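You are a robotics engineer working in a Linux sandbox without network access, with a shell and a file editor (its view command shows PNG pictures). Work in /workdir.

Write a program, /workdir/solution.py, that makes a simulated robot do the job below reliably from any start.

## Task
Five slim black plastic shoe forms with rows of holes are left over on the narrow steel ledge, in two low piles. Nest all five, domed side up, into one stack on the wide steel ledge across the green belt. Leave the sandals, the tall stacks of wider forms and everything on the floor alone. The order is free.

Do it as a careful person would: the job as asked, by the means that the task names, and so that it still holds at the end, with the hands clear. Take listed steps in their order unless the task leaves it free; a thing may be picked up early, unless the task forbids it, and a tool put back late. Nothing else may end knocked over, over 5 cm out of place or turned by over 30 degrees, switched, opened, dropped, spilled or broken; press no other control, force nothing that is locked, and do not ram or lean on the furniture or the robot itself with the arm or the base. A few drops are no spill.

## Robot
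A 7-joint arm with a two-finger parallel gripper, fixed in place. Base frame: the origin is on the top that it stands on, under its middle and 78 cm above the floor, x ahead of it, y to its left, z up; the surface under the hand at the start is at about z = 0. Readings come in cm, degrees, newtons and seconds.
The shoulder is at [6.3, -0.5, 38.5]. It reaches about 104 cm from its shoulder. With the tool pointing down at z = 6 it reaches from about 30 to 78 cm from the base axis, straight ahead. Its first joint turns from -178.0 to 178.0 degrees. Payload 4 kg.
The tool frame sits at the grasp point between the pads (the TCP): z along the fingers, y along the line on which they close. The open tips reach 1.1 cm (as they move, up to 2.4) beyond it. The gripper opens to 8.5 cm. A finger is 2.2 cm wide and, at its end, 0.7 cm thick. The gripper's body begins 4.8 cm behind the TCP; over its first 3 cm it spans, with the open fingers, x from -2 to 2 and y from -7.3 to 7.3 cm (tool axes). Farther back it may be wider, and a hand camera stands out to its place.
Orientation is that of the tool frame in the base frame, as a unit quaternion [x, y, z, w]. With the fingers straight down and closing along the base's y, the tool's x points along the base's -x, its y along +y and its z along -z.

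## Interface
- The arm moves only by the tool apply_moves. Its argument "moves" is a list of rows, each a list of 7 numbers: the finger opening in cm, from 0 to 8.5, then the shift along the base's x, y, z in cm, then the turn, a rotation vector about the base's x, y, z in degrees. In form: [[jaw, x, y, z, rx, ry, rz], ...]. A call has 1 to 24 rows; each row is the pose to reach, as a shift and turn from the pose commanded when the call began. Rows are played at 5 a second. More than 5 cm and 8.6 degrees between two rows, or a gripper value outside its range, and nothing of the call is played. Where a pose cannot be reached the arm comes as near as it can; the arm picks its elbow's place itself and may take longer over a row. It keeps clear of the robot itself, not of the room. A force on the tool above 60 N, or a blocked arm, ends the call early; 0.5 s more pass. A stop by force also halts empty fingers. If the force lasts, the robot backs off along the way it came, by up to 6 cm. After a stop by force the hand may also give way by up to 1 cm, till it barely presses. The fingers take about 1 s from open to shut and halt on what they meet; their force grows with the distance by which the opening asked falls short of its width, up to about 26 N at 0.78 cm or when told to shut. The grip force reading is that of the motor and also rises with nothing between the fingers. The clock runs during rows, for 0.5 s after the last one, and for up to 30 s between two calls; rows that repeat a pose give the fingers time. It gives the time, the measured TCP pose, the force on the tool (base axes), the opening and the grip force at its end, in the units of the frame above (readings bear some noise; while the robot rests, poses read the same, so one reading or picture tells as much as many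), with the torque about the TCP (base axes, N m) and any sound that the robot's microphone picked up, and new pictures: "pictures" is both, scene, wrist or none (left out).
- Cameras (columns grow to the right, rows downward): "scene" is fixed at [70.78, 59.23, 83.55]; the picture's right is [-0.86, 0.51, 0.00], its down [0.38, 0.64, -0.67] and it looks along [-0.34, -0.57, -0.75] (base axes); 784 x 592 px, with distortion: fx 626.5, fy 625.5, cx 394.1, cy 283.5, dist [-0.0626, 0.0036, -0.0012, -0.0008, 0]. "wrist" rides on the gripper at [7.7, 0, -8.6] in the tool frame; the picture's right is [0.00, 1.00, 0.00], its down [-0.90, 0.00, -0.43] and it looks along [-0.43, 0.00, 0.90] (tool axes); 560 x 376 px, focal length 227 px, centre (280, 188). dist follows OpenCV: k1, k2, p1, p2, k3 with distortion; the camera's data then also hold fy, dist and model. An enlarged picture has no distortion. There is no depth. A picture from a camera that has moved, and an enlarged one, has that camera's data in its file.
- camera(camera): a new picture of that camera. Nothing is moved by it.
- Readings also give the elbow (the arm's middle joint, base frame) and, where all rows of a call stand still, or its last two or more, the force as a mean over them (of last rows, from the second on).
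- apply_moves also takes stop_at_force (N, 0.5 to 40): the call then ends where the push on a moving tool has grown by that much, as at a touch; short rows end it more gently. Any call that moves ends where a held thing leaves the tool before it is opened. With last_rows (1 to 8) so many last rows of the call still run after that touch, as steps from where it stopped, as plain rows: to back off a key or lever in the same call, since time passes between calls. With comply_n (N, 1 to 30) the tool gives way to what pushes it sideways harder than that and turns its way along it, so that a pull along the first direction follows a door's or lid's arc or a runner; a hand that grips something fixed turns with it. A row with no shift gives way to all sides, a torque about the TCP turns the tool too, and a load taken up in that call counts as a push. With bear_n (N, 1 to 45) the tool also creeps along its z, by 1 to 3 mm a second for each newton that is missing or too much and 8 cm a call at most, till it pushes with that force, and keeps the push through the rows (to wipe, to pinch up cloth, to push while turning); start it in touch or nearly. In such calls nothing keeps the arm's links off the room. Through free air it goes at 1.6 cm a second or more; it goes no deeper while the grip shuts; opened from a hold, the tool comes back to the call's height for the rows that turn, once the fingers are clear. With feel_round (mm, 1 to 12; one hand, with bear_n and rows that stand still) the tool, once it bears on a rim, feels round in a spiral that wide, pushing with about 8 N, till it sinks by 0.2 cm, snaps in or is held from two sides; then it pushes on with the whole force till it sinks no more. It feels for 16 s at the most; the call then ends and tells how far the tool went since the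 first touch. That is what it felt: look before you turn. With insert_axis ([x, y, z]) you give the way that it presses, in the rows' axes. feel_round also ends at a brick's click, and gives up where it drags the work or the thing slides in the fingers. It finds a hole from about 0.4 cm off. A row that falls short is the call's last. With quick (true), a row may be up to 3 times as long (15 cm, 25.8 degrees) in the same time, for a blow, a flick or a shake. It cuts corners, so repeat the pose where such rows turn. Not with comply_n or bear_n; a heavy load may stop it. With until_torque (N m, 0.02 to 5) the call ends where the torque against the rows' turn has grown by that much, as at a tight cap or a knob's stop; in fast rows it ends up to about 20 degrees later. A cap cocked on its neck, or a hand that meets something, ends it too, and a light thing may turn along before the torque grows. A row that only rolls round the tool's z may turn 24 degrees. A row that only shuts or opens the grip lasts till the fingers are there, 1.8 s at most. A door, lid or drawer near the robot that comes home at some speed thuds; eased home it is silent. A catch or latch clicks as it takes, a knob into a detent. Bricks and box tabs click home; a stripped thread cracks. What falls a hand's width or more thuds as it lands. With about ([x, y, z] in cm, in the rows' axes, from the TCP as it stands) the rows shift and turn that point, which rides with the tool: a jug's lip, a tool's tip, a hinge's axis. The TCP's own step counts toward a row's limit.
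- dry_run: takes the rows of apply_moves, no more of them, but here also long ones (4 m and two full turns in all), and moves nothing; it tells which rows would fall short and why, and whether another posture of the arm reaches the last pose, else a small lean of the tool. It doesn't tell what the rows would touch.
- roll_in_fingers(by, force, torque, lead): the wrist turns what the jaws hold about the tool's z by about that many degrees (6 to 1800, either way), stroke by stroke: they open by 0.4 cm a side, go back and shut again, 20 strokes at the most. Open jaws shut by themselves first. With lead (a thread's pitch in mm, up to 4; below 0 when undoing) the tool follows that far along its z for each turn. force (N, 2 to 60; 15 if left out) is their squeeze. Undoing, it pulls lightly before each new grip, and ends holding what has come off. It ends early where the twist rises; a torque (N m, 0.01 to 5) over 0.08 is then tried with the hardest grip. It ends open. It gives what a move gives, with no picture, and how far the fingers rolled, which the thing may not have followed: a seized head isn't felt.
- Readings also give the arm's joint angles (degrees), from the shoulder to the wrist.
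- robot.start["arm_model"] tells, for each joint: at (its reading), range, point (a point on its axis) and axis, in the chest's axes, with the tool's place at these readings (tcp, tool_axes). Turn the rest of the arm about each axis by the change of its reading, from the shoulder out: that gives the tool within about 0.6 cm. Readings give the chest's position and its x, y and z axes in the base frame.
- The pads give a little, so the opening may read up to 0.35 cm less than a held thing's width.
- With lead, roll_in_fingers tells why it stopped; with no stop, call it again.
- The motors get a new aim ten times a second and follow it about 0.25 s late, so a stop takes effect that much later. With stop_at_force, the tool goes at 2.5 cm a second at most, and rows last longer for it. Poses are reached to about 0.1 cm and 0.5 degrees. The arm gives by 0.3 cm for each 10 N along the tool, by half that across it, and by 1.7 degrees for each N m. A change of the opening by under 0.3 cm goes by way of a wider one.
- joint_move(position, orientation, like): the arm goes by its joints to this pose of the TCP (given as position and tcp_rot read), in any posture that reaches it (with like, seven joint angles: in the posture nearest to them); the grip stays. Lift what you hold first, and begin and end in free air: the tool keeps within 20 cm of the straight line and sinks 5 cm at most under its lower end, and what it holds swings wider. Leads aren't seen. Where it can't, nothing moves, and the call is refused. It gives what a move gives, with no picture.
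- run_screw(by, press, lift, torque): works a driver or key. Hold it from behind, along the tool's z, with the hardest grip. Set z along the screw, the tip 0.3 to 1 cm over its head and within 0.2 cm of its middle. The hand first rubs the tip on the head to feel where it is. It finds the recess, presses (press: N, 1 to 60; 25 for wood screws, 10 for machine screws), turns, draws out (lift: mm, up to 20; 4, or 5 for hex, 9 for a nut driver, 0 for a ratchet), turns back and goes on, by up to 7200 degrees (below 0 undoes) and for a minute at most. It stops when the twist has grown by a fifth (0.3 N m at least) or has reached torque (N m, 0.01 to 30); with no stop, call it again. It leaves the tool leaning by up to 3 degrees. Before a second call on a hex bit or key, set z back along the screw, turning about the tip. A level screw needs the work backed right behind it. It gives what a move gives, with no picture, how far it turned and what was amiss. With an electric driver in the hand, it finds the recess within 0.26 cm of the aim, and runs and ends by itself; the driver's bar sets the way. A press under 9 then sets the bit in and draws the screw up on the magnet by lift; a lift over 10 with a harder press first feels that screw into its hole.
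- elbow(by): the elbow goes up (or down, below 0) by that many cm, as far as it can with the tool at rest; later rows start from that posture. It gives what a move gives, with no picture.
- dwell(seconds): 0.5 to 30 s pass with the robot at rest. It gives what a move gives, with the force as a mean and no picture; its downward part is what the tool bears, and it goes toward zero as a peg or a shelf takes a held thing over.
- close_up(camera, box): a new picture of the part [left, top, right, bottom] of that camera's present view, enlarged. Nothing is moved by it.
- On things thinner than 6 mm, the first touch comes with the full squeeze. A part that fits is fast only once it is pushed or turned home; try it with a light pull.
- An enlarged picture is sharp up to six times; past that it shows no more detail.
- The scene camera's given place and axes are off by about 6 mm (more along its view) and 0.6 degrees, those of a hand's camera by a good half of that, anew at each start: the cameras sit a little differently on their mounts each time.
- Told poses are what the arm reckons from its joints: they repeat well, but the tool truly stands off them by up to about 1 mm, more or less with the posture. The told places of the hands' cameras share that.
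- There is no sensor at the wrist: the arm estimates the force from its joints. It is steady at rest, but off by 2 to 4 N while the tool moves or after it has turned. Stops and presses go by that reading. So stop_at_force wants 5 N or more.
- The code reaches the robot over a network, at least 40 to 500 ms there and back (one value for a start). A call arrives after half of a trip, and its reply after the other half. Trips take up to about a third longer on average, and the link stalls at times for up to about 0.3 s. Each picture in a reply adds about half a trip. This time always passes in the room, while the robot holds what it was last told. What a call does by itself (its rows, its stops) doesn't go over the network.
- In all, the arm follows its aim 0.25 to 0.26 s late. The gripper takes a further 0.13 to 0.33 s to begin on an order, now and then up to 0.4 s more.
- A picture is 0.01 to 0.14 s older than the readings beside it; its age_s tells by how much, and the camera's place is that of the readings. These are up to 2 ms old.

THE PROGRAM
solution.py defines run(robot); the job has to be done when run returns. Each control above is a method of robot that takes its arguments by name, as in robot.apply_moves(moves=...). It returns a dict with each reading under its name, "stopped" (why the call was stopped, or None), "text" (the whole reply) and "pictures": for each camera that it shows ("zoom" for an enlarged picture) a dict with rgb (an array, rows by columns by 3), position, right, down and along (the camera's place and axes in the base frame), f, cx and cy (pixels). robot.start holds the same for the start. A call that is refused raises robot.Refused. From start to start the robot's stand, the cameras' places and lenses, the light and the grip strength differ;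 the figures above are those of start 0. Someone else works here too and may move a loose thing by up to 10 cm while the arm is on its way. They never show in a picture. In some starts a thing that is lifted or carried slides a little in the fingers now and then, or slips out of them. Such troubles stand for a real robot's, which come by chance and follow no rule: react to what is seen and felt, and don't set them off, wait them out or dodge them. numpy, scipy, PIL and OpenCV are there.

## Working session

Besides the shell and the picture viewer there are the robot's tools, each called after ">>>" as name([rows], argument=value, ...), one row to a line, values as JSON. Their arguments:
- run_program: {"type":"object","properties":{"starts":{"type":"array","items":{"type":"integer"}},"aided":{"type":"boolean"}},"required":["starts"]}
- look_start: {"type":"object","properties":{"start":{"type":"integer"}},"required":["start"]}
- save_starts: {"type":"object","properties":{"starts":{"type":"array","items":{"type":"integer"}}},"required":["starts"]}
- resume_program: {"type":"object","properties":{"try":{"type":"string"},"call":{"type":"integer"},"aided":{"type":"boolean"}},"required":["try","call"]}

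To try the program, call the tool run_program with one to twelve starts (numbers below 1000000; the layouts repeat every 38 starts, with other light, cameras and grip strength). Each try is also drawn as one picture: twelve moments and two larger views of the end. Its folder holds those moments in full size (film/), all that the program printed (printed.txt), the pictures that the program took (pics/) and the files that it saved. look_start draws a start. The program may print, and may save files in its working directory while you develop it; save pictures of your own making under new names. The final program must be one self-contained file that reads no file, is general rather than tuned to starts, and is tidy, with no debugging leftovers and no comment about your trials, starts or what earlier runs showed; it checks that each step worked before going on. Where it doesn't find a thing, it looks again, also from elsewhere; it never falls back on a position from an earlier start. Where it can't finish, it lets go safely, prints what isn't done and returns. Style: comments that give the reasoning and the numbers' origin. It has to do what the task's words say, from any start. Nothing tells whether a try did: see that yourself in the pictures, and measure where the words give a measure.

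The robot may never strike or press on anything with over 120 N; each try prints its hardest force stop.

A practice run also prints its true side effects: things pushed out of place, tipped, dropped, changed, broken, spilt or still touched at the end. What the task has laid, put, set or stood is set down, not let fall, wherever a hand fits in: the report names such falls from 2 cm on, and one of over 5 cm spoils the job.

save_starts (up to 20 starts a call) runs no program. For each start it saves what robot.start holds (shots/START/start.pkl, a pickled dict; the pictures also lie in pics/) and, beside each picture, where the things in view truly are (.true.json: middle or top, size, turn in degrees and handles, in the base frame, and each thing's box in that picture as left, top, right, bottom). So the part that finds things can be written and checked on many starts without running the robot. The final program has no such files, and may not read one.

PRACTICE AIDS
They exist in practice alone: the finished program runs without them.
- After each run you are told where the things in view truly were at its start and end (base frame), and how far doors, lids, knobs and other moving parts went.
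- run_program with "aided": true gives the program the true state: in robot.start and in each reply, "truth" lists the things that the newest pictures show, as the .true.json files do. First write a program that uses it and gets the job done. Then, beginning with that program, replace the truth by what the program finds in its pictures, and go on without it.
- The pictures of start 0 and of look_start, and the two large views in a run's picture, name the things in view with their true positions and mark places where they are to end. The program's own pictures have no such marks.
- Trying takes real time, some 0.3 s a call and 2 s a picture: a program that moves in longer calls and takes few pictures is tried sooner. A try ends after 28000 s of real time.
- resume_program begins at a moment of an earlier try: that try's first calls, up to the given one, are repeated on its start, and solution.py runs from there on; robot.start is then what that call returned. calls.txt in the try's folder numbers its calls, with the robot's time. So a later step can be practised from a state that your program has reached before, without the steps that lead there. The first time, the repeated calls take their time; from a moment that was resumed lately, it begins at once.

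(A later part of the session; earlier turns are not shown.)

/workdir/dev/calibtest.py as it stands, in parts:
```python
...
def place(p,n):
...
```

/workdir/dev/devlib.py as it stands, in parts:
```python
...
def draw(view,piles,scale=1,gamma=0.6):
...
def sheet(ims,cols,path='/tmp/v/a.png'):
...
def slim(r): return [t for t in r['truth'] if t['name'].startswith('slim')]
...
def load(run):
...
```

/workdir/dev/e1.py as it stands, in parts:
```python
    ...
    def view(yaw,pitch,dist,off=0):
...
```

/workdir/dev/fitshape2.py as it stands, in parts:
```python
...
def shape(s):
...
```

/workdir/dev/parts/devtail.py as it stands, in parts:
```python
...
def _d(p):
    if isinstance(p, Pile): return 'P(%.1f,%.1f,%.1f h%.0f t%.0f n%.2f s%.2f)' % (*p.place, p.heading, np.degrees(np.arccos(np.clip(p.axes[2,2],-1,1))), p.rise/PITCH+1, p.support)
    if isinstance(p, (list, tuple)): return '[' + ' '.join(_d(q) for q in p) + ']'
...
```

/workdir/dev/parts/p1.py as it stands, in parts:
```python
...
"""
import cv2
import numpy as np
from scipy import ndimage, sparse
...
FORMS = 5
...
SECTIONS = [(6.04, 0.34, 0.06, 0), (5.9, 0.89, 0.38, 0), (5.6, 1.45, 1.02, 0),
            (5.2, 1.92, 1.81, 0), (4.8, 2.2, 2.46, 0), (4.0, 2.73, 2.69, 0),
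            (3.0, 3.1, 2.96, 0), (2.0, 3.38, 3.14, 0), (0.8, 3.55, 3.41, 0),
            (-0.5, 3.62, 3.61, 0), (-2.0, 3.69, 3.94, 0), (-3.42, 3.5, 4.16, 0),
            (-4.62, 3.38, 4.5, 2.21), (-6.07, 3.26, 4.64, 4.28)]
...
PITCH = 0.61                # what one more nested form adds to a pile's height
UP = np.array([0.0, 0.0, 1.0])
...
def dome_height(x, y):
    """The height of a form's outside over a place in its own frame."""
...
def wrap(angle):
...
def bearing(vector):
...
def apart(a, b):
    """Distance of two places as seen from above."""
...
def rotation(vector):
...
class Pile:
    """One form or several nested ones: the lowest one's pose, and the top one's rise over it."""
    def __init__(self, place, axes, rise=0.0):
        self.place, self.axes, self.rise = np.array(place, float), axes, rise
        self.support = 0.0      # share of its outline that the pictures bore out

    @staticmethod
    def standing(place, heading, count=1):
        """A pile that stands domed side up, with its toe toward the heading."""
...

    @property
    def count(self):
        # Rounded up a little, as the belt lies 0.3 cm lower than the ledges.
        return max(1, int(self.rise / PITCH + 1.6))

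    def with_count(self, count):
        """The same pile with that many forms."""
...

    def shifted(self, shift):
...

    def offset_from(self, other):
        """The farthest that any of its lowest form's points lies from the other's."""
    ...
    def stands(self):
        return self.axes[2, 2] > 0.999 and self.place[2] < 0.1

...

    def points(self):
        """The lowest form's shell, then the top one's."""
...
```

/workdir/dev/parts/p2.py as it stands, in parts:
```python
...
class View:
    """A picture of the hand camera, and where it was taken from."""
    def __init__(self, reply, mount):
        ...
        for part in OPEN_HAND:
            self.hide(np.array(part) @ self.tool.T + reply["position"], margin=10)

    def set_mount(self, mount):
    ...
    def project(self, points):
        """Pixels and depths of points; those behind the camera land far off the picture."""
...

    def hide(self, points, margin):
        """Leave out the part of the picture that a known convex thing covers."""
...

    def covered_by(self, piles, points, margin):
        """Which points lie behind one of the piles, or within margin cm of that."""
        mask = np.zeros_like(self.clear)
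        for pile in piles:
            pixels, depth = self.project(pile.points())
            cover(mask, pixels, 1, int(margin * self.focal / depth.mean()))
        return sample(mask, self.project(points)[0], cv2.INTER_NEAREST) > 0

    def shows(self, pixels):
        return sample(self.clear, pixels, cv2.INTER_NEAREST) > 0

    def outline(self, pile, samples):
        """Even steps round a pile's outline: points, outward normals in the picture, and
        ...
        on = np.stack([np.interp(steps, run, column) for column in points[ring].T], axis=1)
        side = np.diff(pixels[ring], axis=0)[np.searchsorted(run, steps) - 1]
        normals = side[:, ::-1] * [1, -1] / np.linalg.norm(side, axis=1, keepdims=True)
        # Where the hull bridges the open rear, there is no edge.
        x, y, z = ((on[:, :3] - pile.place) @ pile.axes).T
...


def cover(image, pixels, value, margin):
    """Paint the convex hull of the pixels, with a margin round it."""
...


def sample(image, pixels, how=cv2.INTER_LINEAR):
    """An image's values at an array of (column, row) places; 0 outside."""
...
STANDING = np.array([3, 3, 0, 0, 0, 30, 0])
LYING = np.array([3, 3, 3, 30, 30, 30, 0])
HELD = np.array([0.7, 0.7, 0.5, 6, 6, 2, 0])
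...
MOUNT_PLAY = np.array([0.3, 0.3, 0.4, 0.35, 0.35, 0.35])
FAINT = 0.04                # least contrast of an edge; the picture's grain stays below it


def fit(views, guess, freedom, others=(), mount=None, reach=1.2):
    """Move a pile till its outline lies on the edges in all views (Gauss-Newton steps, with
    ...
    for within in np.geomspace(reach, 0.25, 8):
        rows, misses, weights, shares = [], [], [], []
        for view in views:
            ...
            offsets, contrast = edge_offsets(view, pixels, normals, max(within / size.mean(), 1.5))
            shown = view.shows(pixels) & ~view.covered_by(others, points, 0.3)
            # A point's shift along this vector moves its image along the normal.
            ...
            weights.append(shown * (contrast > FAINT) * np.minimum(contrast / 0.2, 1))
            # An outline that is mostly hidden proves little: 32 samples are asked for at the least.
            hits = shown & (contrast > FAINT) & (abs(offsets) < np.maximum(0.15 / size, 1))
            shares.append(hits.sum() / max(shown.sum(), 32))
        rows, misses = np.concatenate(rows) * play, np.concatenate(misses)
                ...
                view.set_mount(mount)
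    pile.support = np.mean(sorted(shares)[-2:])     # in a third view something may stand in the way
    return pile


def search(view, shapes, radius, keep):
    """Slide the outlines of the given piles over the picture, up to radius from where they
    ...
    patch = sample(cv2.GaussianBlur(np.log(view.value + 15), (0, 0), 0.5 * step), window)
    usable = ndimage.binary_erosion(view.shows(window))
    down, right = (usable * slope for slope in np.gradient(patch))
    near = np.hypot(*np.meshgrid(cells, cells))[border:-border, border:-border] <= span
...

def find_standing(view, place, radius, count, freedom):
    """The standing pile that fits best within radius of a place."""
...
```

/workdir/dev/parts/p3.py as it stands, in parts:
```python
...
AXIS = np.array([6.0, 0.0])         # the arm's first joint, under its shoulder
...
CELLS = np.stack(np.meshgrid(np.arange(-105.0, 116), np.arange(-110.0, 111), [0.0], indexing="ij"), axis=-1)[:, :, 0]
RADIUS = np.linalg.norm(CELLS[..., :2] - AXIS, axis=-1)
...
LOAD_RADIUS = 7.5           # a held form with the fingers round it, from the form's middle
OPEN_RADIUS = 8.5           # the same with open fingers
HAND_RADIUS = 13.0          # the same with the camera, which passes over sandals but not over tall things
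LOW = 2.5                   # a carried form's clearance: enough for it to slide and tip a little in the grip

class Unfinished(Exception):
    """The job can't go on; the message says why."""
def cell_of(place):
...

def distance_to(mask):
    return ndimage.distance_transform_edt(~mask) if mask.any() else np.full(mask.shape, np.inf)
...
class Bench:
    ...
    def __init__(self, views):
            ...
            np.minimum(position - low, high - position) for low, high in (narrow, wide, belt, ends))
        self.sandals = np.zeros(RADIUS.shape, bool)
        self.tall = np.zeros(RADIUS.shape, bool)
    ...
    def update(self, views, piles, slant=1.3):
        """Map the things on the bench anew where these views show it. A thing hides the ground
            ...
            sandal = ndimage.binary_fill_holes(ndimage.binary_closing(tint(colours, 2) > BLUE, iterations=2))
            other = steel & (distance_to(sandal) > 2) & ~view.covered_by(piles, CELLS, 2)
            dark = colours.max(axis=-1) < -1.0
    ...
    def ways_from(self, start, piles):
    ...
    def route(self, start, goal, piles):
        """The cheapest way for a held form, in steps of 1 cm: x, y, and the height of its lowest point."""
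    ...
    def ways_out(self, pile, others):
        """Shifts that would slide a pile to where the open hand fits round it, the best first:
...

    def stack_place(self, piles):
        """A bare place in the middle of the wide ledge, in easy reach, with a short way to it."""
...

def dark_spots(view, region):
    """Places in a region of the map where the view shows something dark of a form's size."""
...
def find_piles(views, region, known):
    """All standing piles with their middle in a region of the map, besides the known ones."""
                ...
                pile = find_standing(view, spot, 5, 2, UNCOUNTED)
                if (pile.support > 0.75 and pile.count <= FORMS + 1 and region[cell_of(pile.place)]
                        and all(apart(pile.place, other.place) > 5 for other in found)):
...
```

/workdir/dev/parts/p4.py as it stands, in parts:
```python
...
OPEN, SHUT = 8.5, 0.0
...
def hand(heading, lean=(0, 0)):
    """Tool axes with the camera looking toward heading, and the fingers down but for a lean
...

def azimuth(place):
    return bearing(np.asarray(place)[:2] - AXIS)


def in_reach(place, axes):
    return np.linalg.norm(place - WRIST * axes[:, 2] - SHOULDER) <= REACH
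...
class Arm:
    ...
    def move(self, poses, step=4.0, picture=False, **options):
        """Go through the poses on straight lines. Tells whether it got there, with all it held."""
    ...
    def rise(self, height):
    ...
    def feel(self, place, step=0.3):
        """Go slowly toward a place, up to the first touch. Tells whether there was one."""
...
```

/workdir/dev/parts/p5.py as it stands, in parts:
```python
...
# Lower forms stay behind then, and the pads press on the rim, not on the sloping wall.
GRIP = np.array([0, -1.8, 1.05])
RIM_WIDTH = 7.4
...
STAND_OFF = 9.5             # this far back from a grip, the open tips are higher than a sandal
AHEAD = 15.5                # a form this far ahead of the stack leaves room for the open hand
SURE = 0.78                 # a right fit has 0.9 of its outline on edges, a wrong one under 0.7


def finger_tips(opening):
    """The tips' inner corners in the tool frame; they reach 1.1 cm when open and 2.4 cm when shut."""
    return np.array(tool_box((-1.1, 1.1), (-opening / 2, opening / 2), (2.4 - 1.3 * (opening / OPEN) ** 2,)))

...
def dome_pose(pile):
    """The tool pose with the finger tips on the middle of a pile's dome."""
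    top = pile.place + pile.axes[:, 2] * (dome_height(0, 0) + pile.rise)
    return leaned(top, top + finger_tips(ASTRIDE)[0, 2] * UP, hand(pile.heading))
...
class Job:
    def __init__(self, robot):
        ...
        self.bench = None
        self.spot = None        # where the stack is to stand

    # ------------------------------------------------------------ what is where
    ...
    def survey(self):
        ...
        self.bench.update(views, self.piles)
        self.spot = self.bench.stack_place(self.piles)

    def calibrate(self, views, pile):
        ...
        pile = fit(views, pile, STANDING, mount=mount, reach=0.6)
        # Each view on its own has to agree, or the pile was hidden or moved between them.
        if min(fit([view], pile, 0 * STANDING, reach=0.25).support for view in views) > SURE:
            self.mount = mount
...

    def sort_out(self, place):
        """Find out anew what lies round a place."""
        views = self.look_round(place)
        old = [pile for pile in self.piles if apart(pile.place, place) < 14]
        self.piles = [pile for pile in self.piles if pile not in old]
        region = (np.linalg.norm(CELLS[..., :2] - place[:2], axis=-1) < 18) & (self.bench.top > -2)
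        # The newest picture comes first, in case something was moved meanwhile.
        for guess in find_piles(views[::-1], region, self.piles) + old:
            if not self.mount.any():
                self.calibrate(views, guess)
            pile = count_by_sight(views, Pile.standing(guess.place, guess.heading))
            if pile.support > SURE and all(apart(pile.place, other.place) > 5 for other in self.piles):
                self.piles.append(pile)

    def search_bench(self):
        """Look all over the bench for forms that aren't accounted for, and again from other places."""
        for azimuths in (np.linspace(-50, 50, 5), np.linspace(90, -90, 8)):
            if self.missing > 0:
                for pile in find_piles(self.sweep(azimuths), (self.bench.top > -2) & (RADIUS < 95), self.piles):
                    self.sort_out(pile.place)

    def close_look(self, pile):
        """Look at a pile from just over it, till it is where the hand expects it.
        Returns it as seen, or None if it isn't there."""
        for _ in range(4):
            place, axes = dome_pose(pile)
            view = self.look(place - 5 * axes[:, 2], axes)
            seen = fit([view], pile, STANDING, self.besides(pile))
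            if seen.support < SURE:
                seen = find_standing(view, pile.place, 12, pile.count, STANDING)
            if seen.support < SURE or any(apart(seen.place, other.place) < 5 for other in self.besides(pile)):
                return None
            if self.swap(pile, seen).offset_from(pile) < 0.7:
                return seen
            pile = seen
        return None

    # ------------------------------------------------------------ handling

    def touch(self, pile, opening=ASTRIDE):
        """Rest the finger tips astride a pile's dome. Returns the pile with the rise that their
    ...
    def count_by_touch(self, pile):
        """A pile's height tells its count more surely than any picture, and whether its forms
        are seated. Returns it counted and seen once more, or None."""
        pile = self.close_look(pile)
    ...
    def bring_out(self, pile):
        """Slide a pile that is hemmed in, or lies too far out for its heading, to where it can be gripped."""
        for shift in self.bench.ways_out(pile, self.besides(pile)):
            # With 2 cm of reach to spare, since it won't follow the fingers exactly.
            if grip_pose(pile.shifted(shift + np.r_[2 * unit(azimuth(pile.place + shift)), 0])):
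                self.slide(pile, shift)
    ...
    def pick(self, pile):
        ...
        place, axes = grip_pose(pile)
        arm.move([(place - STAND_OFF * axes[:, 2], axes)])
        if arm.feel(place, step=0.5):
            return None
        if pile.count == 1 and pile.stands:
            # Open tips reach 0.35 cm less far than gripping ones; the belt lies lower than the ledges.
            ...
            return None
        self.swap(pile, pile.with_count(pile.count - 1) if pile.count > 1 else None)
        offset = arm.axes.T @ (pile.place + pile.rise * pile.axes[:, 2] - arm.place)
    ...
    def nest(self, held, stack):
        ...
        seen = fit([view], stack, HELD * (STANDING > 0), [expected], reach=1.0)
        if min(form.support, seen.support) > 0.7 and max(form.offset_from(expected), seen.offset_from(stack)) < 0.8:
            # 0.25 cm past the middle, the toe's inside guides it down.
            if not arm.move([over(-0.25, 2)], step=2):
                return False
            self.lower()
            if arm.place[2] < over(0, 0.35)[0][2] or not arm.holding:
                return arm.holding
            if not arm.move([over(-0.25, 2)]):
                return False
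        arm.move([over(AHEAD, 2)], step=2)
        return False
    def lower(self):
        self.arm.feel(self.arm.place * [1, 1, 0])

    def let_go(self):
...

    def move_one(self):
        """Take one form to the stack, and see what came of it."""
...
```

```bash
cd /workdir; cat > dev/t5.py <<'E'
import sys,re,glob; sys.path.insert(0,'dev')
from devlib import *
ims=[]
def P(s):
    x,y,z,h,t,n=map(float,re.match(r'([-\d.]+),([-\d.]+),([-\d.]+) h([-\d]+) t([-\d]+) n([-\d.]+)',s).groups()); return x,y,z,h,t,n
for d in sorted(sum([glob.glob(f'runs/{a}*') for a in sys.argv[1:]],[])):
    run=d[5:]; log=open(d+'/log.txt').read().split('\n'); rec=load(run); k=0
    mount=np.array([float(x) for x in re.findall(r'mount \[(.*)\]','\n'.join(log))[-1].split()])
    for i,l in enumerate(log):
        if l.startswith('> nest') and 'PIC' in log[i+1]:
            k+=1
            if k>3: break
            n=int(re.search(r'#(\d+)',log[i+1]).group(1)); r=rec[n-1][2]
            a,b=[P(s) for s in l.split('P(')[1:]]
            v=View(r,mount); stack=Pile.standing(b[:2],b[3],b[5])
            g=Pile.standing([0,0],bearing(-v.tool[:,0])); g.place=r['position']+v.tool@a[:3]
            f=fit([v],g,HELD,[stack],reach=1.0); s=fit([v],stack,HELD*(STANDING>0),[g],reach=1.0)
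            pts=v.outline(stack,80)[0]
            print(run,n,'form sup %.2f off %.2f | stack sup %.2f off %.2f shown %d'%(f.support,f.offset_from(g),s.support,s.offset_from(stack),v.shows(v.project(pts)[0]).sum()),[x[:12] for x in log[i+2:i+6] if x.startswith('< nest')])
            if k==1: ims.append(draw(v,[f,s]))
sheet(ims[:4],2)
E
python3 dev/t5.py 015; python3 dev/lg.py 015_start2 38 80 f | cut -c1-190 | grep -v "^[<>] close\|^> touch"
```

```text
015_start0 54 form sup 0.78 off 0.44 | stack sup 0.53 off 0.05 shown 17 ['< nest False']
015_start0 78 form sup 0.50 off 1.14 | stack sup 0.62 off 0.14 shown 19 ['< nest False']
015_start0 102 form sup 0.90 off 0.24 | stack sup 0.62 off 0.12 shown 18 ['< nest False']
015_start1 54 form sup 0.78 off 0.46 | stack sup 0.50 off 0.18 shown 15 ['< nest False']
015_start1 97 form sup 0.95 off 0.59 | stack sup 0.53 off 0.17 shown 17 ['< nest False']
015_start1 121 form sup 0.92 off 0.38 | stack sup 0.53 off 0.20 shown 17 ['< nest False']
015_start17 54 form sup 0.97 off 0.68 | stack sup 0.69 off 0.14 shown 22 ['< nest False']
015_start17 78 form sup 0.93 off 0.43 | stack sup 0.62 off 0.17 shown 19 ['< nest False']
015_start17 102 form sup 0.92 off 0.38 | stack sup 0.62 off 0.14 shown 19 ['< nest False']
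015_start18 55 form sup 0.53 off 0.82 | stack sup 0.69 off 0.21 shown 21 ['< nest False']
015_start18 90 form sup 0.50 off 0.86 | stack sup 0.78 off 0.36 shown 23 ['< nest False']
015_start18 114 form sup 0.83 off 0.51 | stack sup 0.75 off 0.40 shown 21 ['< nest True ']
015_start2 55 form sup 0.96 off 0.30 | stack sup 0.66 off 0.12 shown 20 ['< nest False']
015_start5 115 form sup 0.43 off 0.83 | stack sup 0.22 off 0.12 shown 7 ['< nest False']
015_start5 167 form sup 0.96 off 0.23 | stack sup 0.75 off 0.21 shown 23 ['< nest True ']
015_start5 197 form sup 0.96 off 0.34 | stack sup 0.81 off 0.06 shown 26 ['< nest True ']
  #38 apply3 t105.1 p[43.43, 47.03, 10.93] w8.53 J7 -4 
  #39 apply2 t106.1 p[43.44, 47.05, 10.8] w8.53 J7 -4 PIC (43.4,47.1,2.3 y139 t0) (77.7,1.9,2.9 y33 t0) (77.7,1.9,2.3 y33 t0) (63.6,-14.9,3.0 y92 t0) (63.6,-14.9,2.3 y92 t0)
< count_by_touch P(43.5,47.0,0.0 h-131 t0 n1.00 s1.00) 
< move_one None 
> move_one []
  #40 apply17 t110.3 p[75.25, 35.62, 35.97] w8.53 J7 1 PIC 
  #41 apply13 t113.6 p[74.39, 1.84, 35.95] w8.53 J7 3 PIC 
> count_by_touch [P(77.7,1.9,0.0 h123 t0 n2.00 s0.00)]
  #42 apply16 t117.4 p[77.68, 1.91, 11.34] w8.53 J7 -55 PIC 
  #43 apply3 t119.7 p[77.67, 1.91, 11.34] w2.56 J7 -55 
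  #44 apply1 t120.4 p[77.86, 1.98, 9.19] w2.56 J7 -54 
  #45 apply18 t123.3 p[77.74, 1.9, 6.48] w2.56 J7 -54 stopped in row 12: the force on the tool changed by as much as was ask 
< touch P(77.7,1.9,0.0 h123 t0 n2.07 s0.00) 
  #46 apply2 t124.3 p[77.61, 1.85, 11.47] w2.56 J7 -54 
  #47 apply3 t126.3 p[77.66, 1.89, 11.48] w8.53 J7 -55 
  #48 apply2 t127.2 p[77.66, 1.89, 11.48] w8.53 J7 -55 PIC 
< count_by_touch P(77.7,1.9,0.0 h123 t0 n2.00 s1.00) 
> pick [P(77.7,1.9,0.0 h123 t0 n2.00 s1.00)]
  #49 apply1 t128.1 p[78.38, 1.06, 11.16] w8.53 J7 -55 
  #50 apply20 t132.6 p[78.76, 0.28, 1.51] w8.53 J7 -55 
  #51 apply3 t134.2 p[78.8, 0.3, 1.61] w7.43 J7 -55 
< pick P(-2.0,0.0,0.9 h-180 t176 n1.00 s0.00) 
> carry [P(-2.0,0.0,0.9 h-180 t176 n1.00 s0.00) P(33.3,35.3,0.0 h-131 t0 n1.00 s0.00)]
  #52 apply22 t139.2 p[80.08, 37.02, 5.69] w7.43 J7 2 
  #53 apply22 t144.2 p[45.75, 32.94, 3.54] w7.43 J7 3 
  #54 apply8 t146.3 p[34.55, 36.69, 3.55] w7.43 J7 0 
< carry True 
> nest [P(-2.0,0.0,0.9 h-180 t176 n1.00 s0.00) P(43.5,47.0,0.0 h-131 t0 n1.00 s1.00)]
  #55 apply4 t147.7 p[36.92, 39.36, 3.62] w7.43 J7 0 PIC (35.7,37.9,5.0 y139 t1) (34.6,36.9,2.3 y140 t0)
  #56 apply2 t148.7 p[34.54, 36.78, 3.6] w7.43 J7 0 
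< nest False 
> let_go []
  #57 apply12 t151.0 p[34.64, 36.81, 1.86] w7.43 J7 0 stopped in row 8: the force on the tool changed by as much as was aske 
  #58 apply3 t152.8 p[34.59, 36.75, 1.86] w8.53 J7 0 
  #59 apply2 t153.7 p[34.32, 36.45, 6.84] w8.53 J7 -0 
  #60 apply3 t154.9 p[34.34, 36.47, 6.8] w8.53 J7 -0 
< let_go None 
> sort_out [[34.3, 36.5, 6.8]]
  #61 apply20 t159.5 p[42.99, 29.71, 22.02] w8.53 J7 -48 PIC (33.2,35.1,2.9 y139 t6) (34.6,36.8,2.3 y140 t0)
  #62 apply17 t163.5 p[34.62, 36.82, 23.22] w8.53 J7 1 PIC 
  #63 apply17 t167.5 p[25.64, 43.24, 21.99] w8.53 J7 51 PIC 
< sort_out None | [P(63.7,-15.0,0.0 h-178 t0 n2.00 s1.00) P(77.7,1.9,0.0 h123 t0 n1.00 s0.00) P(43.5,47.0,0.0 h-131 t0 n1.00 s1.00)]
> search_bench []
  #64 apply22 t173.7 p[52.91, -15.22, 41.36] w8.53 J7 22 
  #65 apply10 t176.3 p[38.12, -38.3, 47.95] w8.53 J7 13 PIC 
  #66 apply12 t180.1 p[65.79, -27.98, 48.04] w8.53 J7 12 PIC 
  #67 apply12 t183.1 p[56.0, 0.02, 48.06] w8.53 J7 7 PIC 
  #68 apply12 t186.1 p[65.82, 27.9, 47.97] w8.53 J7 7 PIC 
  #69 apply12 t189.1 p[38.18, 38.25, 47.97] w8.53 J7 3 PIC 
> sort_out [[5.0, -5.6, 0.0]]
  #70 apply22 t197.8 p[34.13, -20.34, 38.28] w8.53 J7 155 
  #71 apply22 t207.0 p[-4.95, -15.32, 28.1] w8.53 J7 170 
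  #72 apply11 t208.0 p[-5.84, -13.15, 27.51] w8.53 J7 174 PIC 
```

```bash
cd /workdir; python3 - <<'E'
p='dev/parts/p1.py'; s=open(p).read()
s=s.replace('''        self.support = 0.0      # share of its outline that the pictures bore out
''','''        self.tally = None       # after a fit, for each view: outline samples on an edge, and in sight
''')
s=s.replace("return self.axes[2, 2] > 0.999 and self.place[2] < 0.1","return self.axes[2, 2] == 1 and self.place[2] == 0").replace("return self.axes[2, 2] == 1 and","return self.axes[2, 2] > 0.99999 and")
s=s.replace('''    def points(self):''','''    @property
    def middle(self):
        return self.place + self.axes[:, 2] * (self.rise + SECTIONS[-1][2]) / 2

    def points(self):''')
open(p,'w').write(s)

p='dev/parts/p2.py'; s=open(p).read()
a=s.index('    def covered_by'); b=s.index('    def shows')
s=s[:a]+'''    def covered_by(self, piles, points, margin):
        """Which points lie inside one of the piles' outlines, these being margin cm wider."""
        pixels, covered = self.project(points)[0], np.zeros(points.shape[:-1], bool)
        for pile in piles:
            own, depth = self.project(pile.points())
            corners = cv2.convexHull(own)[:, 0]
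            normals = outward(np.roll(corners, -1, axis=0) - corners)
            outside = (pixels @ normals.T - (corners * normals).sum(axis=1)).max(axis=-1)
            covered |= outside < margin * self.focal / depth.mean()
        return covered

'''+s[b:]
s=s.replace('''        side = np.diff(pixels[ring], axis=0)[np.searchsorted(run, steps) - 1]
        normals = side[:, ::-1] * [1, -1] / np.linalg.norm(side, axis=1, keepdims=True)
''','''        normals = outward(np.diff(pixels[ring], axis=0)[np.searchsorted(run, steps) - 1])
''')
a=s.index('def cover('); b=s.index('def sample(')
s=s[:a]+'''def outward(sides):
    """The unit normals of a convex hull's sides."""
    return sides[:, ::-1] * [1, -1] / np.maximum(np.linalg.norm(sides, axis=1, keepdims=True), 1e-6)


'''+s[b:]
a=s.index('    def hide('); b=s.index('    def covered_by')
s=s[:a]+s[b:]
s=s.replace('''            self.hide(np.array(part) @ self.tool.T + reply["position"], margin=10)
''','''            hull = cv2.convexHull(self.project(part @ self.tool.T + reply["position"])[0]).round().astype(np.int32)
            cv2.fillConvexPoly(self.clear, hull, 0)
            cv2.polylines(self.clear, [hull], True, 0, thickness=20)
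''')
s=s.replace("rows, misses, weights, shares = [], [], [], []","rows, misses, weights, tally = [], [], [], []")
s=s.replace("~view.covered_by(others, points, 0.3)","~view.covered_by(others, points, -0.05)")
s=s.replace('''            # An outline that is mostly hidden proves little: 32 samples are asked for at the least.
''','').replace("shares.append(hits.sum() / max(shown.sum(), 32))","tally.append((hits.sum(), shown.sum()))")
s=s.replace('''    pile.support = np.mean(sorted(shares)[-2:])     # in a third view something may stand in the way
    return pile
''','''    pile.tally = np.array(tally)
    return pile


def support(*piles, views=2, least=32):
    """The share of fitted piles' joint outline that lies on edges, in the best few views: in
    another, something may stand in the way. Fewer than least samples in sight prove less."""
    hits, shown = sum(pile.tally for pile in piles).T
    return np.sort(hits / np.maximum(shown, least))[-views:].mean()
''')
s=s.replace("def search(view, shapes, radius, keep):","def search(view, shapes, radius, keep, others=()):")
s=s.replace('''    down, right = (usable''','''    for pile in others:
        hull = cv2.convexHull((view.project(pile.points())[0] - middle) / step + span + border)
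        usable &= ~ndimage.binary_dilation(cv2.fillConvexPoly(np.zeros(usable.shape), hull.round().astype(np.int32), 1))
    down, right = (usable''')
a=s.index('def find_standing')
s=s[:a]+'''def all_headings(place, count):
    return [Pile.standing(place, heading, count) for heading in range(0, 360, 10)]


def find_standing(view, place, radius, count, freedom):
    """The standing pile that fits best within radius of a place."""
    guesses = search(view, all_headings(place, count), radius, keep=6)
    return max((fit([view], guess, freedom) for guess in guesses), key=support)


def count_by_sight(views, pile, others=()):
    """A standing pile with the count that fits best; that takes views from its sides."""
    return max((fit(views, pile.with_count(count), STANDING, others) for count in range(1, FORMS + 1)),
               key=lambda pile: support(pile, views=3))


def explain(views, place, known):
    """What best explains the outline at a place where no neat pile stands: a pile that is hard to
    see, a form that leans or lies on its back, or a form that lies askew on a pile. The
    second view is the one from above. The freer a guess, the better it has to fit."""
    options = []
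    for guess in search(views[1], all_headings(place, 2), 7, 4, known):
        pile = count_by_sight(views, guess, known)
        options.append((0, pile))
        for lift, roll in ((1, 0), (4, 180)):
            form = Pile(guess.place + lift * UP, guess.axes @ rotation([0, roll, 0]))
            options.append((0.04, fit(views, fit(views, form, LYING, known, reach=2), LYING, known)))
        tops = search(views[1], all_headings(pile.place, 2), 10, 4, known + [pile])
        for top in tops + [pile.shifted(ahead * pile.axes[:, 1]) for ahead in (-1, 1)]:
            form, base = Pile(top.place + (pile.rise / 2 + 0.5) * UP, top.axes), pile.with_count(max(pile.count - 1, 1))
            form = fit(views, form, LYING, known + [base], reach=2)
            base = count_by_sight(views, base, known + [form])
            form = fit(views, form, LYING, known + [base])
            options.append((0.06, fit(views, base, STANDING, known + [form], reach=0.5), form))
    # Nothing sinks into the bench, or floats higher than a sandal.
    options = [option for option in options if -0.8 < option[-1].points()[:, 2].min() < 6]
    return max(options, key=lambda option: support(*option[1:], views=3) - option[0])[1:]

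'''
open(p,'w').write(s)
p='dev/parts/p3.py'; s=open(p).read()
s=s.replace("pile.support > 0.75","support(pile) > 0.75")
open(p,'w').write(s)
E
sed -i 's/\bp\.support\b/support(p)/' dev/devlib.py
cat > dev/t6.py <<'E'
import sys,re,glob; sys.path.insert(0,'dev')
from devlib import *
ims=[]
def D(p): return '(%.1f %.1f %.1f y%.0f t%.0f n%d)'%(*(p.place+p.axes[:,2]*2.3),wrap(p.heading-90),np.degrees(np.arccos(np.clip(p.axes[2,2],-1,1))),p.count)
for a in sys.argv[1:]:
    run,n=a.split(':'); n=int(n); rec=load(run); log=open(f'runs/{run}/log.txt').read()
    mount=np.array([float(x) for x in re.findall(r'mount \[(.*)\]',log)[-1].split()])
    N=[k for k in range(n,n+8) if k<=len(rec) and rec[k-1][2].get('pictures')][:3]
    V=[View(rec[k-1][2],mount) for k in N]; place=np.array(rec[N[1]-1][2]['position'])
    T={tuple(t['centre']):t for k in N for t in slim(rec[k-1][2]) if apart(t['centre'],place)<16}
    print(a,'true',['(%.1f %.1f %.1f y%.0f t%.0f)'%(*t['centre'],t['yaw'],t['tilt']) for t in T.values()])
    for spot in dark_spots(V[1],np.linalg.norm(CELLS[...,:2]-place[:2],axis=-1)<14):
        t0=time.time(); E=explain(V,spot,[]); print('  ',spot[:2],'%.1fs'%(time.time()-t0),[D(p) for p in E],'%.2f %.2f'%(support(*E),support(*E,views=3)))
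        if support(*E)>.7: ims+= [draw(v,E)[40:300,130:430] for v in V]
sheet(ims[:12],3)
E
python3 dev/t6.py 015_start2:61 010_start18:71 010_start5:78 010_start18:85 010_start16:88
```

```text
015_start2:61 true ['(43.4 47.1 2.3 y139 t0)', '(33.2 35.1 2.9 y139 t6)', '(34.6 36.8 2.3 y140 t0)']Traceback (most recent call last):
  File "/workdir/dev/t6.py", line 13, in <module>
    t0=time.time(); E=explain(V,spot,[]); print('  ',spot[:2],'%.1fs'%(time.time()-t0),[D(p) for p in E],'%.2f %.2f'%(support(*E),support(*E,views=3)))
                      ~~~~~~~^^^^^^^^^^^
  File "<string>", line 223, in explain
  File "<string>", line 175, in search
cv2.error: OpenCV(4.12.0) /io/opencv/modules/imgproc/src/convhull.cpp:143: error: (-215:Assertion failed) total >= 0 && (depth == CV_32F || depth == CV_32S) in function 'convexHull'
```

```bash
cd /workdir; python3 - <<'E'
p='dev/parts/p2.py'; s=open(p).read()
a=s.index('    for pile in others:\n        hull'); b=s.index('    down, right = (usable')
s=s[:a]+s[b:]
s=s.replace("usable = ndimage.binary_erosion(view.shows(window))","usable = ndimage.binary_erosion(view.shows(window) & ~view.covered_by(others, window, 0.2))")
s=s.replace('''    def covered_by(self, piles, points, margin):
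        """Which points lie inside one of the piles' outlines, these being margin cm wider."""
        pixels, covered = self.project(points)[0], np.zeros(points.shape[:-1], bool)''','''    def covered_by(self, piles, pixels, margin):
        """Which pixels lie inside one of the piles' outlines, these being margin cm wider."""
        covered = np.zeros(pixels.shape[:-1], bool)''').replace("view.covered_by(others, points, -0.05)","view.covered_by(others, pixels, -0.05)")
open(p,'w').write(s)
p='dev/parts/p3.py'; s=open(p).read()
s=s.replace("view.covered_by(piles, CELLS, 2)","view.covered_by(piles, view.project(CELLS)[0], 2)")
open(p,'w').write(s)
E
python3 dev/t6.py 015_start2:61 010_start18:71 010_start5:78 010_start18:85 010_start16:88
```

```text
015_start2:61 true ['(43.4 47.1 2.3 y139 t0)', '(33.2 35.1 2.9 y139 t6)', '(34.6 36.8 2.3 y140 t0)']
   [35. 37.] 3.0s ['(34.7 36.8 2.3 y139 t0 n1)', '(33.2 35.1 2.9 y139 t6 n1)'] 1.00 1.00
   [43. 47.] 3.0s ['(43.5 47.0 2.3 y139 t0 n1)'] 1.00 1.00
010_start18:71 true ['(44.5 49.3 2.3 y142 t0)', '(44.4 49.2 2.9 y142 t0)', '(44.4 49.1 3.5 y142 t0)', '(43.9 48.5 4.1 y142 t2)']
   [45. 49.] 3.0s ['(44.5 49.1 2.3 y142 t0 n3)', '(44.0 48.4 4.0 y142 t2 n1)'] 0.99 0.99
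010_start5:78 true ['(59.9 -5.7 2.3 y-137 t0)']
   [59. -4.] 3.1s ['(59.8 -5.6 2.3 y-137 t0 n1)'] 0.94 0.88
010_start18:85 true ['(80.1 28.9 2.0 y109 t0)']
   [70. 27.] 3.1s ['(62.5 27.1 2.3 y117 t0 n3)'] 0.32 0.28
   [82. 29.] 3.1s ['(80.1 28.9 2.0 y109 t1 n1)'] 0.96 0.95
010_start16:88 true ['(65.0 -17.7 2.3 y73 t0)', '(64.9 -17.6 2.9 y73 t0)', '(64.8 -17.6 3.5 y73 t0)', '(64.8 -17.6 4.1 y73 t0)', '(64.8 -17.6 4.7 y73 t0)']
   [ 65. -17.] 3.1s ['(64.8 -17.6 2.3 y72 t0 n5)'] 0.98 0.93
```

```bash
cd /workdir; python3 - <<'E'
p='dev/parts/p2.py'; s=open(p).read()
s=s.replace('''    # Nothing sinks into the bench, or floats higher than a sandal.
    options = [option for option in options if -0.8 < option[-1].points()[:, 2].min() < 6]
    return max(options, key=lambda option: support(*option[1:], views=3) - option[0])[1:]
''','''    # Nothing sinks into the bench or floats higher than a sandal, and no pile is there twice.
    options = [(handicap, piles) for handicap, *piles in options
               if -0.8 < piles[-1].points()[:, 2].min() < 6 and support(*piles) > SURE
               and all(apart(pile.middle, other.middle) > 2 for pile in piles for other in known)]
    if not options:
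        return []
    *below, form = max(options, key=lambda option: support(*option[1], views=3) - option[0])[1]
    if below and form.offset_from(below[0].shifted((below[0].rise + PITCH) * UP)) < 0.5:
        return [below[0].with_count(below[0].count + 1)]
    # On the step between belt and ledge a form tilts by up to 5 degrees, and is gripped all the same.
    if form.axes[2, 2] > np.cos(np.radians(5.5)) and form.place[2] < 0.3:
        form = Pile.standing(form.place, form.heading, form.count)
    return below + [form]
''')
s=s.replace("picture's grain stays below it\n","picture's grain stays below it\nSURE = 0.78                 # a wrong fit has under 0.7 of its outline on edges\nNEAT = 0.9                  # a right one about 0.97, and 0.8 if a pile's top form is 0.8 cm off\n")
open(p,'w').write(s)

p='dev/parts/p3.py'; s=open(p).read()
a=s.index('    def stack_place'); b=s.index('def dark_spots')
s=s[:a]+'''    def bare_place(self, start, piles, for_stack):
        """A bare place with a short way to it. One for the stack lies in the middle of the wide
        ledge, in easy reach, and has room for a second form on the arm's side of it."""
        total = self.ways_from(start, piles)[0]
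        room = np.minimum(self.room(piles), distance_to(self.busy | ~self.seen))
        good = (room > 10) & (self.top > 8) & (abs(self.belt) > 6) & (RADIUS > 36) & (RADIUS < 72)
        if for_stack:
            ahead = CELLS[..., :2] - AHEAD * (CELLS[..., :2] - AXIS) / RADIUS.clip(1)[..., None]
            good &= (self.wide > 8) & (RADIUS > 47) & (RADIUS < 60) & (self.room([])[cell_of(ahead)] > OPEN_RADIUS + 1)
            total = total - 4 * self.wide - 4 * room.clip(0, 20)
        if not good.any():
            raise Unfinished("no bare place to set a form down is in reach")
        place = CELLS[np.unravel_index(np.argmin(np.where(good, total, np.inf)), total.shape)]
        return Pile.standing(place, azimuth(place) + 180)

    def suits_stack(self, pile):
        """Whether more forms can be nested on a pile where it stands."""
        cell, ahead = cell_of(pile.place), cell_of(pile.place + AHEAD * pile.axes[:, 1])
        return (pile.stands and self.wide[cell] > 6 and RADIUS[cell] < 70 and 29 < RADIUS[ahead] < 70
                and self.top[ahead] > 5 and self.room([])[ahead] > LOAD_RADIUS
                and abs(wrap(pile.heading - azimuth(pile.place))) > 110)


'''+s[b:]
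s=s.replace("LOW = 2.5 ","AHEAD = 15.5                # a form this far ahead of the stack leaves room for the open hand\nLOW = 2.5 ")
s=s.replace('''def distance_to(mask):''','''def azimuth(place):
    return bearing(np.asarray(place)[:2] - AXIS)


def distance_to(mask):''')
s=s.replace('''        self.sandals = np.zeros''','''        # Forms can lie anywhere on the top, but the arm's own black stand isn't to be taken for one.
        self.ground = (self.top > -2) & (RADIUS > 25) & (RADIUS < 98)
        self.sandals = np.zeros''')
open(p,'w').write(s)

p='dev/parts/p4.py'; s=open(p).read()
s=s.replace('''def azimuth(place):
    return bearing(np.asarray(place)[:2] - AXIS)


''','')
open(p,'w').write(s)

p='dev/parts/p5.py'; s=open(p).read()
s=s.replace("GRIP = np.array([0, -1.8, 1.05])","GRIP = np.array([0, -1.8, 1.3])")
a=s.index('AHEAD = '); b=s.index('\n\ndef finger_tips')
s=s[:a]+s[b:]
s=s.replace("top = pile.place + pile.axes[:, 2] * (dome_height(0, 0) + pile.rise)","top = pile.middle + (1.2 + pile.rise / 2) * UP       # the ridge runs 1.2 cm over a form's middle")
s=s.replace("        self.spot = None        # where the stack is to stand\n","        self.given_up = []      # places of forms that the hand can't get at\n        self.doubts = 0         # how often in a row a picture spoke against nesting\n")
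a=s.index('    @property\n    def stack'); b=s.index('    @property\n    def missing')
s=s[:a]+'''    @property
    def stack(self):
        return max(filter(self.bench.suits_stack, self.piles), default=None,
                   key=lambda pile: (pile.count, self.bench.wide[cell_of(pile.place)]))

    @property
    def done(self):
        return any(pile.count == FORMS and self.bench.wide[cell_of(pile.points())].min() > 0 for pile in self.piles)

'''+s[b:]
s=s.replace("        self.spot = self.bench.stack_place(self.piles)\n","")
s=s.replace("if min(fit([view], pile, 0 * STANDING, reach=0.25).support for view in views) > SURE:","if support(pile, views=3) > NEAT:").replace("# Each view on its own has to agree","# All three views have to agree")
a=s.index('    def sort_out'); b=s.index('    # ------------------------------------------------------------ handling')
s=s[:a]+'''    def sort_out(self, place):
        """Find out anew what lies round a place."""
        views = self.look_round(place)
        old = [pile for pile in self.piles if apart(pile.place, place) < 14]
        self.piles = [pile for pile in self.piles if pile not in old]
        region = (np.linalg.norm(CELLS[..., :2] - place[:2], axis=-1) < 18) & self.bench.ground
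        # The newest picture comes first, in case something was moved meanwhile.
        guesses = find_piles(views[::-1], region, self.piles) + old
        for guess in guesses:
            if not self.mount.any():
                self.calibrate(views, guess)
            pile = count_by_sight(views, Pile.standing(guess.middle, guess.heading))
            if support(pile) > NEAT and all(apart(pile.place, other.place) > 5 for other in self.piles):
                self.piles.append(pile)
        spots = [guess.middle * [1, 1, 0] for guess in guesses if all(apart(guess.place, pile.place) > 2 for pile in self.piles)]
        for spot in spots + sorted(dark_spots(views[1], region), key=lambda spot: apart(spot, place))[:4]:
            if self.missing > 0:
                self.piles += explain(views, spot, self.piles)

    def search_bench(self):
        """Look all over the bench for forms that aren't accounted for, then again from other
        places, and at last closely at every dark thing."""
        views, tried = [], []
        for azimuths in (np.linspace(-50, 50, 5), np.linspace(90, -90, 8)):
            if self.missing > 0:
                views += self.sweep(azimuths)
                for pile in find_piles(views[-len(azimuths):], self.bench.ground, self.piles):
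                    self.sort_out(pile.place)
        region = self.bench.ground & (distance_to(self.bench.sandals) > 1) & (RADIUS > 36)
        for spot in [spot for view in views[:5] for spot in dark_spots(view, region)]:
            if self.missing > 0 and all(apart(spot, other) > 10 for other in tried + [pile.place for pile in self.piles]):
                tried.append(spot)
                self.sort_out(spot)

    def close_look(self, pile):
        """Look at a pile from just over it, till it is where the hand expects it.
        Returns it as seen, or None if it isn't there."""
        others = self.besides(pile)
        for _ in range(4):
            place, axes = dome_pose(pile)
            view = self.look(place - 5 * axes[:, 2], axes)
            seen = fit([view], pile, STANDING, others)
            if support(seen) < SURE:
                seen = find_standing(view, pile.place, 12, pile.count, STANDING)
                if support(seen) < SURE or any(apart(seen.place, other.place) < 5 for other in others):
                    return None
            if self.swap(pile, seen).offset_from(pile) < 0.7:
                return seen
            pile = seen
        return None

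'''+s[b:]
s=s.replace('''        """A pile's height tells its count more surely than any picture, and whether its forms
        are seated. Returns it counted and seen once more, or None."""''','''        """A pile's height tells its count more surely than any picture. Returns it counted and
        seen once more, or None."""''')
s=s.replace("for shift in self.bench.ways_out(pile, self.besides(pile)):","upright = Pile.standing(pile.middle, pile.heading, pile.count)\n        for shift in self.bench.ways_out(upright, self.besides(pile)):").replace("if grip_pose(pile.shifted(shift + np","if grip_pose(upright.shifted(shift + np")
a=s.index('        if arm.feel(place, step=0.5):'); b=s.index('        self.swap(pile, pile.with_count(pile.count - 1)')
s=s[:a]+'''        # Beside a form that lies askew the tips may come to rest on the one below, and grip it higher up.
        slack = 0.5 if pile.stands else 1.6
        if arm.feel(place, step=0.5):
            if np.linalg.norm(arm.place - place) > slack:
                return None
            arm.rise(0.35)      # open tips reach 0.35 cm less far than gripping ones
        elif pile.count == 1 and pile.stands and self.bench.belt[cell_of(pile.place)] > -4:
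            arm.feel(place - 1.4 * UP, step=0.15)       # the belt lies lower than the ledges
            arm.rise(0.35)
        arm.fingers(SHUT)
        if not -slack < arm.width - RIM_WIDTH < 0.4:
            arm.fingers(OPEN)
            return None
'''+s[b:]
s=s.replace("and self.bench.belt[cell_of(pile.place)] > -4:",":").replace("pile.stands :","pile.stands:")
s=s.replace('''        if min(form.support, seen.support) > 0.7 and max(form.offset_from(expected), seen.offset_from(stack)) < 0.8:
''','''        fine = (support(form) > 0.7 and form.offset_from(expected) < 0.9
                and support(seen, least=14) > 0.7 and apart(seen.place, stack.place) < 0.5)
        # After two fresh grips in vain it is the picture that is poor; the touch below still checks.
        self.doubts = 0 if fine else self.doubts + 1
        if fine or self.doubts > 2:
''')
a=s.index('    def move_one')
s=s[:a]+'''    def fetch(self, pile, goal):
        """Get a pile's top form into the hand. Returns its pose there, or None after a step that
        makes the next try more likely to work."""
        # Things may have been moved: see the place where the way crosses the belt, and the pile's.
        way = self.bench.route(pile.place, goal.place, self.besides(pile))
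        crossing = way[np.argmax(self.bench.belt[cell_of(way)])]
        views = [self.look_at(place, 45, slant=0) for place in (crossing, pile.place)]
        self.arm.raise_elbow()
        before = pile
        if pile.stands:
            pile = self.count_by_touch(pile)
            if pile is None:
                return self.sort_out(before.place)
        self.bench.update(views, self.piles + [before], slant=0.6)
        neighbours = self.besides(pile) if pile.stands else []
        if self.bench.room(neighbours)[cell_of(pile.middle)] < OPEN_RADIUS or not grip_pose(pile):
            return self.bring_out(pile)
        held = self.pick(pile)
        if held is None:
            self.lift_off()
            self.sort_out(pile.place)
        return held

    def deliver(self, held, goal, stack):
        """Set the held form down on the stack or, without one, at the goal, and see what came of it."""
        arm = self.arm
        if self.carry(held, goal) and (self.nest(held, stack) if stack else self.lower()):
            arm.fingers(OPEN)
            self.lift_off()
            grown = self.swap(stack, stack.with_count(stack.count + 1) if stack else goal)
            seen = self.count_by_touch(grown)
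            if seen and support(seen) > NEAT and seen.count == grown.count < FORMS:
                return
        else:
            self.let_go()
        self.sort_out(arm.place)

    def move_one(self, loose):
        """Take one of the loose forms toward the stack: any that lies askew, else the nearest."""
        stack = self.stack
        if stack:
            goal = Pile(stack.place + AHEAD * stack.axes[:, 1], stack.axes)
        else:
            goal = self.bench.bare_place(loose[0].place, [pile for pile in self.piles if pile.count > 1], True)
        total = self.bench.ways_from(goal.place, self.piles)[0]
        pile = min(loose, key=lambda pile: (pile.stands, total[cell_of(pile.place)]))
        try:
            held = self.fetch(pile, goal)
        except Unfinished as reason:
            print("Left a form where it lies:", reason)
            self.given_up.append(pile.place)
            return self.let_go()
        if held:
            if self.bench.room(self.piles)[cell_of(goal.place)] < LOAD_RADIUS:
                goal, stack = self.bench.bare_place(self.arm.place, self.piles + [goal], False), None
            self.deliver(held, goal, stack)

    def work(self):
        self.survey()
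        unfound = 0
        for _ in range(8 * FORMS):
            if self.missing > unfound:
                self.search_bench()
            unfound = self.missing
            stack = self.stack
            loose = [pile for pile in self.besides(stack) if all(apart(pile.place, place) > 4 for place in self.given_up)]
            if self.done or not loose:
                break
            self.move_one(loose)
        if not self.done:
            raise Unfinished(f"{self.stack.count if self.stack else 0} of {FORMS} forms are nested on the wide ledge, "
                             f"and {max(self.missing, 0)} can't be found")


def run(robot):
    job = Job(robot)
    try:
        job.work()
        print("Done: five forms are nested on the wide ledge.")
    except Unfinished as reason:
        print("Not done:", reason)
        with suppress(Unfinished):
            job.let_go()
'''
s=s.replace('''            self.lower()
            if arm.place[2] < over(0, 0.35)[0][2] or not arm.holding:
                return arm.holding
            if not arm.move([over(-0.25, 2)]):
                return False
''','''            if self.lower() and arm.place[2] < over(0, 0.35)[0][2]:
                return True
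            if not (arm.holding and arm.move([over(-0.25, 2)])):
                return False
''')
s=s.replace('''        self.arm.feel(self.arm.place * [1, 1, 0])
''','''        """Lower the held form till it bears on something. Tells whether it is still held."""
        self.arm.feel(self.arm.place * [1, 1, 0])
        return self.arm.holding
''')
s=s.replace("        arm.move([(place - STAND_OFF * axes[:, 2], axes)])\n","        arm.travel(place - STAND_OFF * axes[:, 2], axes)\n")
open(p,'w').write(s)
p='dev/parts/p1.py'; s=open(p).read()
s=s.replace("import cv2\n","from contextlib import suppress\n\nimport cv2\n")
open(p,'w').write(s)
p='dev/parts/devtail.py'; s=open(p).read()
s=s.replace("p.support)","support(p) if p.tally is not None else 0)")
open(p,'w').write(s)
E
sed -i "s/\.support/.tally/; s/f\.tally,/support(f),/; s/s\.tally,/support(s,least=14),/" dev/t5.py
dev/build.sh; python3 -m pyflakes solution.py 2>&1 | head
```

```text
1173 /workdir/solution.py
python3.13: No module named pyflakes
```

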